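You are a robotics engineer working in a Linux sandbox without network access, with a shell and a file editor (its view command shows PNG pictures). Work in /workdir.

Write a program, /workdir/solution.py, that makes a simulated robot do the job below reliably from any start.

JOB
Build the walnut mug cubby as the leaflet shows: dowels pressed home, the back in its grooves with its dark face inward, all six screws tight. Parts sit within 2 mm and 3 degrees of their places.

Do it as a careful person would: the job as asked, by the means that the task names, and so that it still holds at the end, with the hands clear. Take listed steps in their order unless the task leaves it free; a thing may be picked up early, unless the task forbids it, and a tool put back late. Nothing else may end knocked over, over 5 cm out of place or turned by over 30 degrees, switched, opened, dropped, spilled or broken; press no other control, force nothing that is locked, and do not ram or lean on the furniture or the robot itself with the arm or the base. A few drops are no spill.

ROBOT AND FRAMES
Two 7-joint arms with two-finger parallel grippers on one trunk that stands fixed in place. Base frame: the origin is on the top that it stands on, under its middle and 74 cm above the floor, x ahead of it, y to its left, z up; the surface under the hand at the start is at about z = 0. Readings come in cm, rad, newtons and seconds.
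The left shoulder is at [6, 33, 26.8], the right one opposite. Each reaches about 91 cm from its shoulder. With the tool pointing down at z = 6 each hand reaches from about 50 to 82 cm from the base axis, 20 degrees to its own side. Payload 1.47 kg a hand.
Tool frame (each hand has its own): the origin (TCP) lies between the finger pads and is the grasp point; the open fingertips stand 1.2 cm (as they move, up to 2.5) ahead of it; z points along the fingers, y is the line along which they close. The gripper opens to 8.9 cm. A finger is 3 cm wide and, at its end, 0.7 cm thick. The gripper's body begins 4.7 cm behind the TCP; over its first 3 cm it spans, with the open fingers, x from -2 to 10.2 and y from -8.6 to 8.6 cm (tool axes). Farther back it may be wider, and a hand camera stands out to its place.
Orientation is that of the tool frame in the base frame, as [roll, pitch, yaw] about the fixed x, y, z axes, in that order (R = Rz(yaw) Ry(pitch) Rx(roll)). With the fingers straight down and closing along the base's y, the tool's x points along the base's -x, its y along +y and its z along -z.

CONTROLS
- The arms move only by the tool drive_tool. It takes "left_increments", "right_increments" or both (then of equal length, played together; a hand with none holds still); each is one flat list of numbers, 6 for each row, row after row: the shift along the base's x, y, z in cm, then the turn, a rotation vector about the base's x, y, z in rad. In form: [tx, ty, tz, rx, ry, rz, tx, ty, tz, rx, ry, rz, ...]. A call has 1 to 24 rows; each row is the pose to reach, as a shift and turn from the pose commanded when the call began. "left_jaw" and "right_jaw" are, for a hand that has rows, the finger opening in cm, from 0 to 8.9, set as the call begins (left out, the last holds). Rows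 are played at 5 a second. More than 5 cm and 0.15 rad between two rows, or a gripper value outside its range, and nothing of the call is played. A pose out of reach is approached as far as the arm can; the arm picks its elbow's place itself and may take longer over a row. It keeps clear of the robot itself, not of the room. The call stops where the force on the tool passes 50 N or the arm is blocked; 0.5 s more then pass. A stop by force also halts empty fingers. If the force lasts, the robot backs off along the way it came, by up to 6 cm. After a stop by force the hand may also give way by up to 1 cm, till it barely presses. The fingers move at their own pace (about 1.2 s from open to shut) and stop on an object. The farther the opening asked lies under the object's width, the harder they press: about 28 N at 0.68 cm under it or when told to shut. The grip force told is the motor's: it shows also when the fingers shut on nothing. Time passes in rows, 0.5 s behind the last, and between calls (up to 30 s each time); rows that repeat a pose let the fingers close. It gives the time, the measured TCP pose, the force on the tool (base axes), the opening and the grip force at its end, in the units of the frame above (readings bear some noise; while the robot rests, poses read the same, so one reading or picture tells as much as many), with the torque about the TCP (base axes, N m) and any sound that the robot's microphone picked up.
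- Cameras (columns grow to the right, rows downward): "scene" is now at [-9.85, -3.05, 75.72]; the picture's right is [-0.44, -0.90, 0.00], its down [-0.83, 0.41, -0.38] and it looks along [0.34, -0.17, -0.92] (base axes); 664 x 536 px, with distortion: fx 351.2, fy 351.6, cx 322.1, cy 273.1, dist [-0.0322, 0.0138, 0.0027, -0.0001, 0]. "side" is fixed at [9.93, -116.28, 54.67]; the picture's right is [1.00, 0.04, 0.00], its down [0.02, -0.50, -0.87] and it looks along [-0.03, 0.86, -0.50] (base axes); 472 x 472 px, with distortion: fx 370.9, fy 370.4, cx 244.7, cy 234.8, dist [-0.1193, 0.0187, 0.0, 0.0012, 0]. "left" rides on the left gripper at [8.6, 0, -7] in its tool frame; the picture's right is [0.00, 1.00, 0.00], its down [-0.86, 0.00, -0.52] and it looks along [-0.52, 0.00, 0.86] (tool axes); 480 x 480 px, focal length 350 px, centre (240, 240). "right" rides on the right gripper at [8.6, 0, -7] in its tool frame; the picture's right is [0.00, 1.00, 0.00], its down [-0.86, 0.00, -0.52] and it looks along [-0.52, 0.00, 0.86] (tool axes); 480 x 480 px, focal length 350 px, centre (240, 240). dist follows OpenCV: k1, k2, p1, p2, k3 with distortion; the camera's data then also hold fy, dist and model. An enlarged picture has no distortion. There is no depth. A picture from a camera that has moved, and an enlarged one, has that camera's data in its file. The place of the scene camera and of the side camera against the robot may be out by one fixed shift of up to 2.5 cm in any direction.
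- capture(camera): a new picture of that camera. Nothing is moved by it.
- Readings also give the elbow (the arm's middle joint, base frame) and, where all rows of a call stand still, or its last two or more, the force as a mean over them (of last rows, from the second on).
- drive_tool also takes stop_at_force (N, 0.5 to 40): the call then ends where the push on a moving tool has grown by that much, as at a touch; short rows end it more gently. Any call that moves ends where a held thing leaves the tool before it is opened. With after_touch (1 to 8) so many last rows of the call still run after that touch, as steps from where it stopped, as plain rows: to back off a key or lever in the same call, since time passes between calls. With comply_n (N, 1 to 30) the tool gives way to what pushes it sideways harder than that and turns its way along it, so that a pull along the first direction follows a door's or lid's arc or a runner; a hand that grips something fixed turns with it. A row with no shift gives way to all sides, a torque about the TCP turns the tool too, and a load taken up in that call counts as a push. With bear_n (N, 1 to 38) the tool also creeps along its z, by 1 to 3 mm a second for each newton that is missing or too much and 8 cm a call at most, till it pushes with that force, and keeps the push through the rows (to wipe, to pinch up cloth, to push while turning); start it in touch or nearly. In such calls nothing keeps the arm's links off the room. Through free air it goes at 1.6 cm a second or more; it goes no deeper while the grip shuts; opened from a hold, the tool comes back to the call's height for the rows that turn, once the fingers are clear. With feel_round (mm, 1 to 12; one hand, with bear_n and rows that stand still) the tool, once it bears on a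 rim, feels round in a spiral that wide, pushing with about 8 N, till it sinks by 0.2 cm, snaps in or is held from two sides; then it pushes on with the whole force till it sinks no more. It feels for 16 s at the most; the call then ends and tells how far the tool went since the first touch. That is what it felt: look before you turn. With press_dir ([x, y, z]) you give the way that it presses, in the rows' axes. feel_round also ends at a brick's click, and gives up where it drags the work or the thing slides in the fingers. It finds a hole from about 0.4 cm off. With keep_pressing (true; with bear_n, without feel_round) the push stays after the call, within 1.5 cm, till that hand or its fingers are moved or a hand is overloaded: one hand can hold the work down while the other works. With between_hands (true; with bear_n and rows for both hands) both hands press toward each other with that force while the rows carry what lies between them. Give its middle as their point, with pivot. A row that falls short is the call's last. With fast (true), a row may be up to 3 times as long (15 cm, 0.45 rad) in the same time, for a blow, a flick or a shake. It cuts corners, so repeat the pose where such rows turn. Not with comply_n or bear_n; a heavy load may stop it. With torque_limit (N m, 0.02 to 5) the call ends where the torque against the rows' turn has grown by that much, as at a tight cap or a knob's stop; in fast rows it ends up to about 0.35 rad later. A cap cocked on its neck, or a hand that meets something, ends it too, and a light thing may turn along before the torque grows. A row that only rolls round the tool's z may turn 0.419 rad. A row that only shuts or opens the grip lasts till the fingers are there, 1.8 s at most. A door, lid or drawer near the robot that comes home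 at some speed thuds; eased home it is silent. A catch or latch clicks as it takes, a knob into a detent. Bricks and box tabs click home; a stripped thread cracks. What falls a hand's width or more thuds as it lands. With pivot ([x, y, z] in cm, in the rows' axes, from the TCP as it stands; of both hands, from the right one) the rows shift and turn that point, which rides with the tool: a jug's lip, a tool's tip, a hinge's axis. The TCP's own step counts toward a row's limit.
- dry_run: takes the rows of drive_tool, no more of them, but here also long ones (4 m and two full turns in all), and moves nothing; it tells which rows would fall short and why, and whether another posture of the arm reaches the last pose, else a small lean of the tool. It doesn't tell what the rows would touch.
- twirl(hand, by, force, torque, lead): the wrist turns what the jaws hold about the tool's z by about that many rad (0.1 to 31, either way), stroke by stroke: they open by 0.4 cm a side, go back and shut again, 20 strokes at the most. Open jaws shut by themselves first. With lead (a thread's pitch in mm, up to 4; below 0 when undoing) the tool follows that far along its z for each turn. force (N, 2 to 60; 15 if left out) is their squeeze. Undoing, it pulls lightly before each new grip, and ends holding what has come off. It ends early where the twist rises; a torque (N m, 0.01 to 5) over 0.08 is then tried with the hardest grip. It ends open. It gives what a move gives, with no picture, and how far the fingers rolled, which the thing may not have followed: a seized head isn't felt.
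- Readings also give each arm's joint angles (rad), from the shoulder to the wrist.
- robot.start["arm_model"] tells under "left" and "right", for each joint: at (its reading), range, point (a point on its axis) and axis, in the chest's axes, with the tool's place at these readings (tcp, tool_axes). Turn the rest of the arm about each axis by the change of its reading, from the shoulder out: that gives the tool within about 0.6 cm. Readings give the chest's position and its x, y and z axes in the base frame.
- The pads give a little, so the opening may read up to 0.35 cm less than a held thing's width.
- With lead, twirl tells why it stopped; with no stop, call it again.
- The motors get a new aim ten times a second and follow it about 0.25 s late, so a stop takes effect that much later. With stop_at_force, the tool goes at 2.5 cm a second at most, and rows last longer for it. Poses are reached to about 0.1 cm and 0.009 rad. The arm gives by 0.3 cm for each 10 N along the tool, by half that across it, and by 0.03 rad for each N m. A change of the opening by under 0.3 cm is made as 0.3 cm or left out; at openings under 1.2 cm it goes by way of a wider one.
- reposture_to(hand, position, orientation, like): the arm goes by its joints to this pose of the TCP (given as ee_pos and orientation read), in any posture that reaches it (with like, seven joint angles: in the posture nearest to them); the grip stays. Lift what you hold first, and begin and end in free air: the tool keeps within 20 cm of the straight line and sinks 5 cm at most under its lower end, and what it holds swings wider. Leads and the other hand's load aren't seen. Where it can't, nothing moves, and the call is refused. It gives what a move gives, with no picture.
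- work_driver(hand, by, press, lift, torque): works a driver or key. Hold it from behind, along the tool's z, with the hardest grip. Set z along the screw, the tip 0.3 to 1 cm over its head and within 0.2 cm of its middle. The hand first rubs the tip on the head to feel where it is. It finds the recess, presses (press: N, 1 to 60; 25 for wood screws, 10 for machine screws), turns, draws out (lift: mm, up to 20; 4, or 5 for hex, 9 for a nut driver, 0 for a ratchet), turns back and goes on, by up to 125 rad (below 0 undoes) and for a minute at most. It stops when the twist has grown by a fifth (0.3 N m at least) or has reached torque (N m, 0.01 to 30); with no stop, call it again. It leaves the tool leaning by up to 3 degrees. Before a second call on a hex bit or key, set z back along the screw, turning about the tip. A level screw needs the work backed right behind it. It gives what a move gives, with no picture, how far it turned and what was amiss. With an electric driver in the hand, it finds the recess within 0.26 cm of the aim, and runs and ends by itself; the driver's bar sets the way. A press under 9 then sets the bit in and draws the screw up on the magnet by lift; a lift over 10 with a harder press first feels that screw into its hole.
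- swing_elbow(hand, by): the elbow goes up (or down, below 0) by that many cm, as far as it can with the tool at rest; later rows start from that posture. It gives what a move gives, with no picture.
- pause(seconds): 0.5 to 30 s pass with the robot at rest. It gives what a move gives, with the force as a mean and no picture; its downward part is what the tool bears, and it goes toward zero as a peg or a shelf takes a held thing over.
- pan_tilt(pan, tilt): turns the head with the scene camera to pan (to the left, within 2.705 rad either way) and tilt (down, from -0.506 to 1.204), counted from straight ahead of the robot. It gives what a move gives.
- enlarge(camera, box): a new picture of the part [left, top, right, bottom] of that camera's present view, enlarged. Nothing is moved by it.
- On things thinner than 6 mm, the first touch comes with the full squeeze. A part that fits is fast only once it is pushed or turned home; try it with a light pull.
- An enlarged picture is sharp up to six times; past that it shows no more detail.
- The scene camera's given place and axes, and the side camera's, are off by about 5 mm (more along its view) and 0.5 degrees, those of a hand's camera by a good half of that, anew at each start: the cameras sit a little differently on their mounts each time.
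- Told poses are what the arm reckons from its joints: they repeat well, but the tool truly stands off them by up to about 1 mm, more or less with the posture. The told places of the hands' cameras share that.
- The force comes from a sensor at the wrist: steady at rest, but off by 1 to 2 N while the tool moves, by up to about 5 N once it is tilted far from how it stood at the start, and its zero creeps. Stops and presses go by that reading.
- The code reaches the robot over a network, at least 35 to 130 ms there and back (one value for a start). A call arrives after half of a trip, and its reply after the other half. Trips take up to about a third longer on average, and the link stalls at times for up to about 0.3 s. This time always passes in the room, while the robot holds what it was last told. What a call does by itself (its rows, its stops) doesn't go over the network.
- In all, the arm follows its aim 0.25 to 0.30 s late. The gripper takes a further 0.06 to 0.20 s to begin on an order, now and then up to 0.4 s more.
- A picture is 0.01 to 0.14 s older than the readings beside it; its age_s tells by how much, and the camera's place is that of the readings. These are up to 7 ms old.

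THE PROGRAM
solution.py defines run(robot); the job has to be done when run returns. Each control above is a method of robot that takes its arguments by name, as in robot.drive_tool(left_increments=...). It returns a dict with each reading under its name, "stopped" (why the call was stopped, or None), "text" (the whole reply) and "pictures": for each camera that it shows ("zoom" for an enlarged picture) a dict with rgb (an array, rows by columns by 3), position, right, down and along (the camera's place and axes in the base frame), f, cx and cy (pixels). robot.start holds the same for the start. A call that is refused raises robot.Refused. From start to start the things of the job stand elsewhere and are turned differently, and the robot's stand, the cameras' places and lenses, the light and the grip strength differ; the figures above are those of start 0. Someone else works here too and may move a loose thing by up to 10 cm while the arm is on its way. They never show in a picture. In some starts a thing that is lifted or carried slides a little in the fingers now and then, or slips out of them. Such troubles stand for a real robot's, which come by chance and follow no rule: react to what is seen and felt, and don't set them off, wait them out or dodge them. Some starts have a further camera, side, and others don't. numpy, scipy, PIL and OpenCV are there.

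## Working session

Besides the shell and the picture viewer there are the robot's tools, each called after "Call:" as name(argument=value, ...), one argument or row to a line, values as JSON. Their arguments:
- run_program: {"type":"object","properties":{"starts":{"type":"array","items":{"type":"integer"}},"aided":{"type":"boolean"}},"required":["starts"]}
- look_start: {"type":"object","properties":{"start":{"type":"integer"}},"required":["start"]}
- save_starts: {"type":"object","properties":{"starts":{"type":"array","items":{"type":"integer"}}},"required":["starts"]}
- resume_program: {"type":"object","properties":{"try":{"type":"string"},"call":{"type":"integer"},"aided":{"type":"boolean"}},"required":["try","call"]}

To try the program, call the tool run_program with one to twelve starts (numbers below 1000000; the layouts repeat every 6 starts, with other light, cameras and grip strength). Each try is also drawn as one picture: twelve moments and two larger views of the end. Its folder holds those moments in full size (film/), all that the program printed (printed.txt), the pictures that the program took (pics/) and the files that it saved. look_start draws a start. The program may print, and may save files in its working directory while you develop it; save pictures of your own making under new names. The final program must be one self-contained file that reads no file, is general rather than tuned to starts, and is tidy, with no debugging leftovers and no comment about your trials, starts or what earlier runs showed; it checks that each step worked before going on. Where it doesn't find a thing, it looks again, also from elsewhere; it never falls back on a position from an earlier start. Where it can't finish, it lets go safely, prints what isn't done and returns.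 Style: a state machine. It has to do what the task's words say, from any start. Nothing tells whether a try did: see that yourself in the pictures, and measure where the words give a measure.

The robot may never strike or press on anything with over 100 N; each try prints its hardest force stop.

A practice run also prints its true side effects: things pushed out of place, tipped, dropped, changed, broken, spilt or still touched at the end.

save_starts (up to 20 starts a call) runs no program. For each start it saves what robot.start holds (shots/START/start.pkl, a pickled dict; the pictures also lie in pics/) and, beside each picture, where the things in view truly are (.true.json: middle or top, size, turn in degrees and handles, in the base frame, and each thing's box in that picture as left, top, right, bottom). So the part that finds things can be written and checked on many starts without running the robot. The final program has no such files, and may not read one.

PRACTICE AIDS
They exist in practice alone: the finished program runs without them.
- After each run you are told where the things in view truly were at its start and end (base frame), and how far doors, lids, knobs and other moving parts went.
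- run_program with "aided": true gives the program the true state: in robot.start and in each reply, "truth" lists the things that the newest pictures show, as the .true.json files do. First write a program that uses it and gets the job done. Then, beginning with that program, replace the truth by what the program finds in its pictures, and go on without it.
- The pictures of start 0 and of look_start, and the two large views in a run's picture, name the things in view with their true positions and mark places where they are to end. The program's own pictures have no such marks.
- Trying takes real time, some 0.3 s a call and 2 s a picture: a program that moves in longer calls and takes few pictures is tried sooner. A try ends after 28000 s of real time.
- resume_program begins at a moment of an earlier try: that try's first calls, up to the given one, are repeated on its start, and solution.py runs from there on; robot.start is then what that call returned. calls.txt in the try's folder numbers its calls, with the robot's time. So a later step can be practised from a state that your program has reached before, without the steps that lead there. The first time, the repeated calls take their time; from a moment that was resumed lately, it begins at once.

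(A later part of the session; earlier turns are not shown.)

```bash
cd /workdir/dev; ls -la; cat mk.sh t.sh
```

```text
total 228
drwxr-xr-x 2 agent agent  4096 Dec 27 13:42 .
drwxr-xr-x 7 agent agent  4096 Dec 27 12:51 ..
-rw-r--r-- 1 agent agent 22237 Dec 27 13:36 a_core.py
-rw-r--r-- 1 agent agent 13660 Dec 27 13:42 b_vision.py
-rw-r--r-- 1 agent agent   460 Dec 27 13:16 base1.py
-rw-r--r-- 1 agent agent  7840 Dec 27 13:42 c_job.py
-rw-r--r-- 1 agent agent   722 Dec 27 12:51 e1.py
-rw-r--r-- 1 agent agent   718 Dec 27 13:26 e10.py
-rw-r--r-- 1 agent agent   476 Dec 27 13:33 e11.py
-rw-r--r-- 1 agent agent   778 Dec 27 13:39 e12.py
-rw-r--r-- 1 agent agent   625 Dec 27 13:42 e13.py
-rw-r--r-- 1 agent agent  1439 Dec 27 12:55 e2.py
-rw-r--r-- 1 agent agent  1880 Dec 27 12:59 e3.py
-rw-r--r-- 1 agent agent  1910 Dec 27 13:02 e4.py
-rw-r--r-- 1 agent agent  1179 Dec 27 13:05 e5.py
-rw-r--r-- 1 agent agent  1434 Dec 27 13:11 e6.py
-rw-r--r-- 1 agent agent  1422 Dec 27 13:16 e7.py
-rw-r--r-- 1 agent agent  1336 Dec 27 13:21 e8.py
-rw-r--r-- 1 agent agent   889 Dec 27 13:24 e9.py
-rw-r--r-- 1 agent agent  3143 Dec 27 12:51 explib.py
-rw-r--r-- 1 agent agent  1716 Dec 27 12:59 explib2.py
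-rw-r--r-- 1 agent agent   217 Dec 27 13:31 fake.py
-rw-r--r-- 1 agent agent  2181 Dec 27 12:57 kin0.py
-rw-r--r-- 1 agent agent  1803 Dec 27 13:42 kit.py
-rwxr-xr-x 1 agent agent   114 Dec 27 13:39 mk.sh
-rw-r--r-- 1 agent agent  1528 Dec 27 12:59 model.py
-rw-r--r-- 1 agent agent   434 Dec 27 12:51 mont.py
-rw-r--r-- 1 agent agent  1906 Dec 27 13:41 off.py
-rw-r--r-- 1 agent agent 54114 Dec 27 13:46 t.py
-rwxr-xr-x 1 agent agent   140 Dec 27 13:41 t.sh
-rw-r--r-- 1 agent agent  1212 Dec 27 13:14 t1.py
-rw-r--r-- 1 agent agent  1263 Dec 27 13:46 t2.py
-rw-r--r-- 1 agent agent  3877 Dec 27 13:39 xp.py
#!/bin/bash
cd /workdir/dev; cat a_core.py kit.py b_vision.py c_job.py model.py xp.py "$@" > /workdir/solution.py
#!/bin/bash
cd /workdir/dev; cat a_core.py kit.py b_vision.py c_job.py model.py xp.py off.py "${1:-t2.py}" > t.py; shift; python3 t.py "$@"
```

```bash
cd /workdir/dev; cat a_core.py kit.py
```

```text
"""Builds the walnut mug cubby: dowels, sides, divider, back, top and six screws, in the leaflet's order.

Lengths are in cm, angles in rad, forces in N. A pose is a 4 x 4 matrix in the base frame.
"""
import cv2
import numpy as np
from scipy import ndimage
from scipy.optimize import least_squares

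X, Y, Z = np.eye(3)
rad = np.radians


class Trouble(Exception):
    """A step did not work out."""


# ---------------------------------------------------------------- poses

def unit(v):
    v = np.asarray(v, float)
    return v / np.linalg.norm(v)


def turn(vector):
    return cv2.Rodrigues(np.array(vector, float))[0]


def turn_vector(R):
    skew = np.array([R[2, 1] - R[1, 2], R[0, 2] - R[2, 0], R[1, 0] - R[0, 1]]) / 2
    sine, cosine = np.linalg.norm(skew), (np.trace(R) - 1) / 2
    if sine < 1e-4:
        return skew if cosine > 0 else cv2.Rodrigues(np.array(R, float))[0].ravel()
    return skew / sine * np.arctan2(sine, cosine)


def nearest_rotation(M):
    U, _, V = np.linalg.svd(M)
    return U @ V


def pose(point=(0, 0, 0), R=np.eye(3)):
    T = np.eye(4)
    T[:3, :3], T[:3, 3] = R, point
    return T


def flat(x, y, yaw, z=0.0):
    return pose((x, y, z), turn(yaw * Z))


def yaw_of(T):
    return np.arctan2(T[1, 0], T[0, 0])


def wrap(angle):
    return (angle + np.pi) % (2 * np.pi) - np.pi


def inverse(T):
    return pose(-T[:3, :3].T @ T[:3, 3], T[:3, :3].T)


def apply(T, points):
    return np.asarray(points, float) @ T[:3, :3].T + T[:3, 3]


def shifted(T, by):
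    return pose(T[:3, 3] + by, T[:3, :3])


def turned(T, vector, about):
    R = turn(vector)
    return pose(about + R @ (T[:3, 3] - about), R @ T[:3, :3])


def aimed(point, along, camera_side):
    """The tool pose at a point, with the fingers along one direction and the camera toward another."""
    z = unit(along)
    x = unit(np.asarray(camera_side, float) - z * (z @ camera_side))
    return pose(point, np.c_[x, np.cross(z, x), z])


def viewpoint(eye, target, up):
    """The tool pose that has its camera at the eye, looking at the target, with `up` at the top of the picture."""
    along = unit(np.asarray(target, float) - eye)
    down = -unit(np.asarray(up, float) - along * (along @ up))
    return pose(eye, np.c_[np.cross(down, along), down, along]) @ inverse(MOUNT)


def difference(A, B):
    """The shift and the turn, in base axes, that take pose A to pose B."""
    return np.r_[B[:3, 3] - A[:3, 3], turn_vector(B[:3, :3] @ A[:3, :3].T)]


def moved(T, step):
    return pose(T[:3, 3] + step[:3], turn(step[3:]) @ T[:3, :3])


def between(A, B, shift, angle):
    """Evenly spaced poses after A up to B, at most this far apart."""
    step = difference(A, B)
    count = int(max(1, np.ceil(np.linalg.norm(step[:3]) / shift), np.ceil(np.linalg.norm(step[3:]) / angle)))
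    return [moved(A, step * (i + 1) / count) for i in range(count)]


def from_angles(point, angles):
    return pose(point, turn(angles[2] * Z) @ turn(angles[1] * Y) @ turn(angles[0] * X))


def to_angles(T):
    yaw = yaw_of(T)
    R = turn(-yaw * Z) @ T[:3, :3]
    return [float(np.arctan2(-R[1, 2], R[1, 1])), float(np.arctan2(-R[2, 0], R[0, 0])), float(yaw)]


def floats(values):
    return [float(v) for v in np.ravel(values)]


# ---------------------------------------------------------------- the robot's shape

MOUNT = pose((8.6, 0.0, -6.95), nearest_rotation(np.array([[0, 1, 0], [-.856, 0, -.517], [-.517, 0, .856]]).T))
FRAME, FOCAL = 480, 350
TIP = 2.55
WIDE_OPEN = 8.9
MAST = [(pose((0, 0, 3.5)), (5, 5, 3.5)), (pose((-1, 0, 9)), (8.5, 2.8, 2.3)),
        (pose((-4.5, 0, 43), turn(-0.185 * Y)), (2.2, 2.2, 34))]


def hand_balls(opening):
    """Balls (x, y, z, radius in the tool frame) that cover the gripper and its camera."""
    balls = [(0, 0, -15, 4.2), (-4, 0, -10.3, 2.6), (9.6, 0, -8.5, 2.1), (6.3, 0, -11, 1.5)]
    for s in (-1, 1):
        finger = s * (opening / 2 + 0.6)
        balls += [(0.4, 2.2 * s, -7.6, 3.3), (0.2, 1.2 * s, -11.5, 3.9), (0, s * (4.2 + 0.4 * opening), -5.3, 1.5),
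                  (0, finger, -1.8, 1.6), (0, finger, 1.0, 1.6)]
    return np.array(balls, float)


def box_balls(T, half, spacing=2.5):
    """Balls that fill a board or a bar."""
    radius = min(half)
    axes = [np.linspace(radius - h, h - radius, int(np.ceil(2 * (h - radius) / spacing)) + 1) for h in half]
    points = np.stack(np.meshgrid(*axes), -1).reshape(-1, 3)
    return np.c_[apply(T, points), np.full(len(points), radius + 0.2)]


def box_distance(points, T, half):
    outside = np.abs((points - T[:3, 3]) @ T[:3, :3]) - half
    return np.linalg.norm(np.maximum(outside, 0), axis=-1) + np.minimum(outside.max(-1), 0)


def ball_gap(points, radii, other_points, other_radii):
    apart = np.linalg.norm(points[..., :, None, :] - other_points[..., None, :, :], axis=-1)
    return (apart - radii[:, None] - other_radii).min((-1, -2))


class Arm:
    """Kinematics of one arm, for many postures at once."""

    def __init__(self, model, chest):
        self.zero = np.array(model["at"])
        self.low, self.high = np.array(model["range"]).T
        self.points = apply(chest, model["point"])
        self.axes = np.array([unit(a) for a in model["axis"]]) @ chest[:3, :3].T
        self.tool = chest @ pose(model["tcp"], nearest_rotation(np.array(model["tool_axes"]).T))
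        self.skew = np.array([np.cross(np.eye(3), a) for a in self.axes])
        self.shoulder = self.points[0]
        shoulder, _, upper, elbow, wrist, _, flange = self.points
        fore = wrist + self.axes[4] * ((elbow - wrist) @ self.axes[4])
        along = self.tool[:3, 2]
        balls = [(0, shoulder * (1, 1, f), 5.5) for f in (0.1, 0.35, 0.6, 0.8)]
        balls += [(0, shoulder + s * self.axes[1], 6.0) for s in (-4.5, 4.5)]
        balls += [(1, shoulder + f * (upper - shoulder), 5.8) for f in (0.3, 0.55, 0.8)]
        self.root = len(balls)
        balls += [(2, elbow + s * self.axes[3], 5.8) for s in (-4.5, 4.5)]
        balls += [(4, fore + f * (wrist - fore), 5.3) for f in (0, 0.2, 0.4, 0.6, 0.8)]
        self.outer = len(balls)
        balls += [(4, wrist + s * self.axes[5], 5.0) for s in (-3, 3)]
        balls += [(5, flange - d * along, 4.3) for d in (12, 8, 4)]
        self.ball_links, self.ball_points, self.ball_radii = (np.array(v) for v in zip(*balls))

    def links(self, Q):
        R, t = np.tile(np.eye(3), (len(Q), 1, 1)), np.zeros((len(Q), 3))
        turns, shifts = [], []
        for point, K, change in zip(self.points, self.skew, (Q - self.zero).T):
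            pivot = R @ point + t
            R = R @ (np.eye(3) + np.sin(change)[:, None, None] * K + (1 - np.cos(change))[:, None, None] * (K @ K))
            t = pivot - R @ point
            turns.append(R)
            shifts.append(t)
        return np.stack(turns, 1), np.stack(shifts, 1)

    def forward(self, q):
        R, t = self.links(np.array([q]))
        return pose(t[0, -1], R[0, -1]) @ self.tool

    def balls(self, Q, on_tool):
        R, t = self.links(np.atleast_2d(Q))
        arm = np.einsum("nbij,bj->nbi", R[:, self.ball_links], self.ball_points) + t[:, self.ball_links]
        hand = np.einsum("nij,bj->nbi", R[:, -1], apply(self.tool, on_tool[:, :3])) + t[:, -1, None]
        return np.concatenate([arm, hand], 1), np.r_[self.ball_radii, on_tool[:, 3]]

    def room(self, Q):
        """How far each posture stays from the joints' limits; the elbow may come closer to its own."""
        return (np.minimum(Q - self.low, self.high - Q) + (0, 0, 0, 0.17, 0, 0, 0)).min(1)

    def solve(self, T, Q, steps, free=np.ones(7)):
        """Moves the postures Q toward the pose T; also tells which of them get there."""
        Q = np.array(Q, float)
        for _ in range(steps):
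            R, t = self.links(Q)
            tcp, axes = R[:, -1] @ self.tool[:3, 3] + t[:, -1], R[:, -1] @ self.tool[:3, :3]
            twist = np.cross(axes.transpose(0, 2, 1), T[:3, :3].T).sum(1) / 2
            error = np.c_[(T[:3, 3] - tcp) / 30, twist]
            A = np.einsum("nkij,kj->nki", R, self.axes)
            P = np.einsum("nkij,kj->nki", R, self.points) + t
            J = np.concatenate([np.cross(A, tcp[:, None] - P) / 30, A], 2) * free[:, None]
            move = (J @ np.linalg.solve(J.transpose(0, 2, 1) @ J + 1e-3 * np.eye(6), error[..., None]))[..., 0]
            move *= np.minimum(1, 0.5 / (np.abs(move).max(1) + 1e-9))[:, None]
            Q = np.clip(Q + move, self.low + 0.03, self.high - 0.03)
        upright = np.einsum("nij,ij->n", axes, T[:3, :3]) > 2
        return Q, upright & (np.linalg.norm(error, axis=1) < 2e-3)

    def postures(self, T):
        """Distinct postures that reach the pose T with the elbow up and the wrist bent the usual way."""
        rng = np.random.default_rng(0)
        seeds = rng.uniform([-1.8, -0.9, 0, 1.2, -2.6, 0.5, -2.8], [1.8, 0.8, 0, 2.8, 2.6, 2.4, 2.8], (70, 7))
        seeds[:, 2] = np.resize([0, 0, 0, 0.4, -0.4], len(seeds))
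        Q, good = self.solve(T, seeds, 30, np.array([1, 1, 0, 1, 1, 1, 1.0]))
        found = []
        for q in Q[good & (Q[:, 5] > 0.2) & (Q[:, 3] > 0.6) & (np.abs(Q[:, 0]) < 2.3)]:
            if all(np.abs(q - other).max() > 0.1 for other in found):
                found.append(q)
        return np.array(found).reshape(-1, 7)


class Hand:
    """One arm with its gripper and camera: it plans its ways and makes the robot's calls."""

    def __init__(self, cell, name):
        start = cell.robot.start
        chest = pose(start["chest position"], nearest_rotation(np.array(start["chest axes"]).T))
        self.cell, self.name = cell, name
        self.arm = Arm(cell.arm_model[name], chest)
        self.base = self.arm.shoulder * (1, 1, 0)
        self.side = np.sign(self.base[1])
        self.load = np.zeros((0, 4))
        self.camera_error, self.table_colour = np.eye(4), np.ones(3)
        self.rng = np.random.default_rng(1)
        self.aim = self.T

    def reading(self, key):
        return np.array(self.cell.reply[f"{self.name}_{key}"], float)

    @property
    def T(self):
        return from_angles(self.reading("ee_pos"), self.reading("orientation"))

    @property
    def q(self):
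        return self.reading("joint angles")

    @property
    def opening(self):
        return float(self.reading("opening"))

    @property
    def other(self):
        return next(hand for hand in self.cell.hands if hand is not self)

    def carry(self, T=None, half=None):
        """Notes the box, in the tool frame, that the hand holds; without one, that it holds nothing."""
        self.load = np.zeros((0, 4)) if T is None else box_balls(T, half)

    def outline(self, Q):
        return self.arm.balls(Q, np.r_[hand_balls(self.opening), self.load])

    # planning

    def clearance(self, Q, touching=False):
        """The least gap to anything for each posture; with touching, the fingers and the load don't count."""
        arm = self.arm
        points, radii = self.outline(Q)
        body = len(arm.ball_radii) + len(hand_balls(0))
        if touching:
            keep = np.r_[np.ones(len(arm.ball_radii), bool), hand_balls(0)[:, 2] < -7]
            points, radii = points[:, :body][:, keep], radii[:body][keep]
        moving, moving_radii = points[:, 6:], radii[6:]
        gap = (moving[..., 2] - moving_radii).min(1)
        for T, half in self.cell.obstacles():
            gap = np.minimum(gap, (box_distance(moving, T, half) - moving_radii).min(1))
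        other, other_radii = self.other.outline(self.other.q)
        if touching:
            other, other_radii = other[:, :body], other_radii[:body]
        gap = np.minimum(gap, ball_gap(moving, moving_radii, other, other_radii))
        root = slice(0, arm.root)
        gap = np.minimum(gap, ball_gap(points[:, arm.outer:], radii[arm.outer:], points[:, root], radii[root]) + 1)
        if len(radii) > body:
            fore = slice(arm.root, arm.outer + 2)
            gap = np.minimum(gap, ball_gap(points[:, body:], radii[body:], points[:, fore], radii[fore]))
        return gap

    def rate(self, poses):
        """The best posture for the first pose from which straight moves reach the others, and its cost."""
        arm = self.arm
        Q = arm.postures(poses[0])
        if not len(Q):
            return None, np.inf
        cost = 2.5 * np.abs(Q[:, 2]) + 0.1 * np.abs(Q - self.q).sum(1) + 2 * np.maximum(np.abs(Q[:, 1]) - 1.2, 0)
        gap, room, now = self.clearance(Q), arm.room(Q), Q
        cost[gap < 0.2] = np.inf
        for A, B in zip(poses, poses[1:]):
            for T in between(A, B, 4.0, 0.2):
                now, good = arm.solve(T, now, 6)
                near = self.clearance(now, touching=True)
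                cost[~good | (near < -0.3)] = np.inf
                gap, room = np.minimum(gap, near + 1), np.minimum(room, arm.room(now))
        cost += 0.5 * np.maximum(2.5 - gap, 0) + 8 * np.maximum(0.25 - room, 0)
        best = int(np.argmin(cost))
        return Q[best], cost[best]

    def choose(self, options, good_enough=0.9):
        """The index of the best of some pose sequences; earlier ones are preferred."""
        costs = []
        for poses in options:
            costs.append(self.rate(poses)[1] + 0.1 * len(costs))
            if costs[-1] < good_enough:
                break
        if not np.isfinite(min(costs)):
            raise Trouble(f"the {self.name} hand can't reach its place")
        return int(np.argmin(costs))

    def path(self, goal):
        """Postures from the present one to the goal with free straight ways between them."""
        start, arm = self.q, self.arm
        ends = np.array([start, goal])
        end_gaps = self.clearance(ends)

        def free(a, b, margin):
            Q = np.linspace(a, b, int(np.abs(b - a).max() / 0.04) + 2)
            from_ends = np.abs(Q[:, None] - ends).max(2)
            need = np.minimum(margin, (end_gaps - 0.15 + 6 * np.maximum(from_ends - 0.05, 0)).min(1))
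            return all((self.clearance(Q[k::3]) >= need[k::3]).all() for k in range(min(3, len(Q))))

        def raised(q, height):
            T = arm.forward(q)
            if T[2, 3] > height - 2:
                return []
            Q, good = arm.solve(shifted(T, (height - T[2, 3]) * Z), [q], 25)
            return [Q[0]] if good[0] and Q[0, 5] > 0.2 else []

        for margin in (4.0, 2.5):
            for height in (0, 16, 28, 38, 50):
                way = [start, *raised(start, height), *raised(goal, height), goal]
                if all(free(a, b, margin) for a, b in zip(way, way[1:])):
                    if len(way) > 2 and free(way[0], way[2], margin):
                        del way[1]
                    return way
        return self.wander(start, goal, lambda a, b: free(a, b, 2.5))

    def wander(self, start, goal, free):
        """Grows a tree of postures from either end until they meet, and shortens the way through them."""
        trees = [[(start, None)], [(goal, None)]]
        for k in range(700):
            spread = (0.3 + k / 400) * np.array([1, .7, .1, 1, .6, .6, .8])
            sample = start + self.rng.random() * (goal - start) + self.rng.normal(size=7) * spread
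            sample, tips = np.clip(sample, self.arm.low + 0.1, self.arm.high - 0.1), []
            sample[5] = max(sample[5], 0.4)
            for tree in trees:
                node = min(tree, key=lambda n: np.linalg.norm(n[0] - sample))
                reach = np.linalg.norm(sample - node[0])
                if free(node[0], sample):
                    tree.append((sample, node))
                    tips.append(tree[-1])
                elif reach > 0.35 and free(node[0], part := node[0] + (sample - node[0]) * 0.35 / reach):
                    tree.append((part, node))
            if len(tips) == 2:
                break
        else:
            raise Trouble(f"the {self.name} hand finds no free way")
        halves = [[], []]
        for half, node in zip(halves, tips):
            while node is not None:
                half.append(node[0])
                node = node[1]
        way = halves[0][::-1] + halves[1][1:]
        for _ in range(40):
            i = self.rng.integers(1, len(way) - 1)
            middle = way[i] + self.rng.uniform(0.2, 0.6) * ((way[i - 1] + way[i + 1]) / 2 - way[i])
            if len(way) > 3 and free(way[i - 1], way[i + 1]):
                del way[i]
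            elif free(way[i - 1], middle) and free(middle, way[i + 1]):
                way[i] = middle
        return way

    # moving

    def travel(self, T, *then):
        """Goes through free air to T, in a posture from which straight moves reach the further poses."""
        goal, cost = self.rate([T, *then])
        if not np.isfinite(cost):
            raise Trouble(f"the {self.name} hand can't reach its place")
        for _ in range(4):
            way = self.path(goal)
            if all(self.sweep(q) for q in way[1:]):
                return
        raise Trouble(f"the {self.name} hand doesn't get to its place")

    def sweep(self, goal):
        """Leads the tool along the way on which all joints turn evenly to this posture."""
        pace, swing = (3.0, 0.11) if len(self.load) else (4.5, 0.14)
        poses = [self.arm.forward(q) for q in np.linspace(self.q, goal, 31)]
        steps = np.array([difference(A, B) for A, B in zip(poses, poses[1:])])
        effort = np.maximum(np.linalg.norm(steps[:, :3], axis=1) / pace, np.linalg.norm(steps[:, 3:], axis=1) / swing)
        effort = np.r_[0, np.cumsum(effort + 1e-6)]
        marks = np.interp(np.linspace(0, effort[-1], int(1.05 * effort[-1]) + 2)[1:], effort, np.linspace(0, 1, 31))
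        stopped = self.follow([self.arm.forward(self.q + f * (goal - self.q)) for f in marks], 4.9, 0.149)
        if stopped and self.cell.reply["stopped"] and "force" in stopped:
            raise Trouble(f"the {self.name} hand met something on its way")
        if not stopped and self.strays_from(goal):
            self.reposture(goal)
        return not stopped and not self.strays_from(goal)

    def strays_from(self, posture):
        off = self.q - posture
        return max(abs(off[0]), abs(off[2])) > 0.45 or np.abs(off[3:]).max() > 0.6

    def reposture(self, q):
        T = self.arm.forward(q)
        try:
            self.cell.call("reposture_to", hand=self.name, position=floats(T[:3, 3]), orientation=to_angles(T),
                           like=floats(q))
            self.aim = self.T
        except self.cell.robot.Refused:
            pass

    def drive(self, poses, **options):
        """One call of drive_tool through these poses; gives the reason why it fell short, or None."""
        options[f"{self.name}_increments"] = floats([difference(self.aim, T) for T in poses])
        stopped = self.cell.call("drive_tool", **options)["stopped"]
        off = difference(self.T, poses[-1])
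        if not stopped and "bear_n" not in options and (np.linalg.norm(off[:3]) > 1.5 or np.linalg.norm(off[3:]) > 0.1):
            stopped = "out of reach"
        self.aim = self.T if stopped or "bear_n" in options else poses[-1]
        return stopped

    def follow(self, poses, pace=3.0, swing=0.1, **options):
        """Goes straight from pose to pose, at most `pace` cm and `swing` rad a row."""
        rows = [T for A, B in zip([self.aim, *poses], poses) for T in between(A, B, pace, swing)]
        for batch in np.array_split(rows, (len(rows) + 23) // 24):
            stopped = self.drive(batch, **options)
            if stopped:
                return stopped
        return None

    def line(self, T, pace=3.0, swing=0.1):
        """Goes straight to T through free air and makes up for what it falls short."""
        stopped = self.follow([T], pace, swing)
        for _ in range(2):
            off = difference(self.T, T)
            if stopped or (np.linalg.norm(off[:3]) < 0.13 and np.linalg.norm(off[3:]) < 0.012):
                break
            self.aim = self.T
            stopped = self.follow([T], pace, swing)
        if stopped:
            raise Trouble(f"the {self.name} hand was stopped: {stopped}")

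    def touch(self, T, force, pace=0.5):
        """Goes straight toward T; tells whether something stopped it before."""
        return bool(self.follow([T], pace, 0.03, stop_at_force=force))

    def bear(self, force, direction, seconds=2.0, **options):
        return self.drive([self.aim] * min(24, int(5 * seconds)), bear_n=force, press_dir=floats(direction), **options)

    def jaw(self, opening):
        self.drive([self.aim], **{f"{self.name}_jaw": float(opening)})
        return self.opening

    def look(self, points=None, border=1.5):
        """A picture of this hand's camera; with points, of the part that holds them, enlarged."""
        if points is not None:
            in_camera = apply(inverse(self.T @ MOUNT), np.reshape(points, (-1, 3)))
            depth = np.maximum(in_camera[:, 2:], 1)
            pixels, reach = FRAME / 2 + FOCAL * in_camera[:, :2] / depth, FOCAL * border / depth
            low, high = np.clip([(pixels - reach).min(0), (pixels + reach).max(0)], 0, FRAME)
            size = max((high - low).max(), FRAME / 6)
            if size < 0.8 * FRAME:
                corner = np.clip((low + high - size) / 2, 0, FRAME - size)
                box = [int(v) for v in (*corner, *(corner + size))]
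                return self.view(self.cell.call("enlarge", camera=self.name, box=box)["pictures"]["zoom"])
        return self.view(self.cell.call("capture", camera=self.name)["pictures"][self.name])

    def view(self, picture):
        return View(picture, self.camera_error, self.table_colour, self.opening)


class Cell:
    """The robot with both hands, and the boxes that they must keep clear of."""

    def __init__(self, robot):
        self.robot, self.reply = robot, robot.start
        self.arm_model = robot.start["arm_model"]
        self.boxes = {"mast": MAST}
        self.hands = [Hand(self, "left"), Hand(self, "right")]

    def call(self, name, **arguments):
        reply = getattr(self.robot, name)(**arguments)
        if "left_ee_pos" in reply:
            self.reply = reply
        return reply

    def obstacles(self):
        return [(T, np.array(half)) for boxes in self.boxes.values() for T, half in boxes]


# ---------------------------------------------------------------- the kit
# The cubby's frame lies under the middle of its bottom: x toward its back, y to the left, z up.
# A part's frame lies in its middle, with the axes that it has in the finished cubby.

THICK, HEIGHT = 1.6, 18.3
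UPPER = THICK + HEIGHT
HALF = {"bottom": (7.5, 17, 0.8), "left side": (7.5, 0.8, 9.15), "right side": (7.5, 0.8, 9.15),
        "divider": (6.85, 0.8, 9.15), "back": (0.15, 15.9, 9.65), "top": (7.5, 17, 0.8)}
PLACE = {"bottom": (0, 0, 0.8), "left side": (0, 16.2, 10.75), "right side": (0, -16.2, 10.75),
         "divider": (-0.65, 0, 10.75), "back": (6.57, 0, 10.75), "top": (0, 0, 20.7)}
HOLES = {part: [(x, PLACE[part][1], THICK) for x in (-4.8, 3.5)] for part in ("left side", "right side", "divider")}

# The rack's frame: x along its boards, y across them, z up from the table.
SLOT = {"back": -11.15, "right side": -6.0, "divider": -0.5, "left side": 5.0, "top": 11.0}
RACK_FLOOR = 0.8


def in_rack(part, slot=None):
    """The pose of a part in the rack's frame."""
    axes = {"back": np.c_[Y, -X, Z], "top": np.c_[Z, -X, -Y]}.get(part, np.c_[Z, -Y, X])
    return pose((0, SLOT[slot or part], RACK_FLOOR + (np.abs(axes) @ HALF[part])[2]), axes)



RACK_BASE = [(pose((0, 0, 0.4)), (7, 14.5, 0.4))] + [(pose((x, 0, 2)), (1.5, 14.5, 2)) for x in (-5.5, 5.5)]
STAND = (pose((0, 0, 1.55)), (3, 9, 1.55))
BLOCK = (pose((0, 0, 3.5)), (3.5, 9.5, 3.5))
DRIVER = (pose((0, 0, 15.9)), (2.1, 2.1, 6.7))
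LEAFLET = [(x, y, z) for x, z in ((-9.65, 0), (9.65, 0), (0, 26.5)) for y in (-21, 21)]
LEAFLET_STEPS = [(pose((0, 0, z + 3.3)), (9.65 * (1 - z / 26.5), 21, 3.3)) for z in (0, 6.6, 13.2, 19.9)]
STAND_PINS = (pose((0, 0, 3.8)), (1.9, 7.9, 0.7))
BLOCK_TOOLS = (pose((0, 0, 13.3)), (2, 6.5, 6.5))
HOLE_RADIUS = 0.39
```

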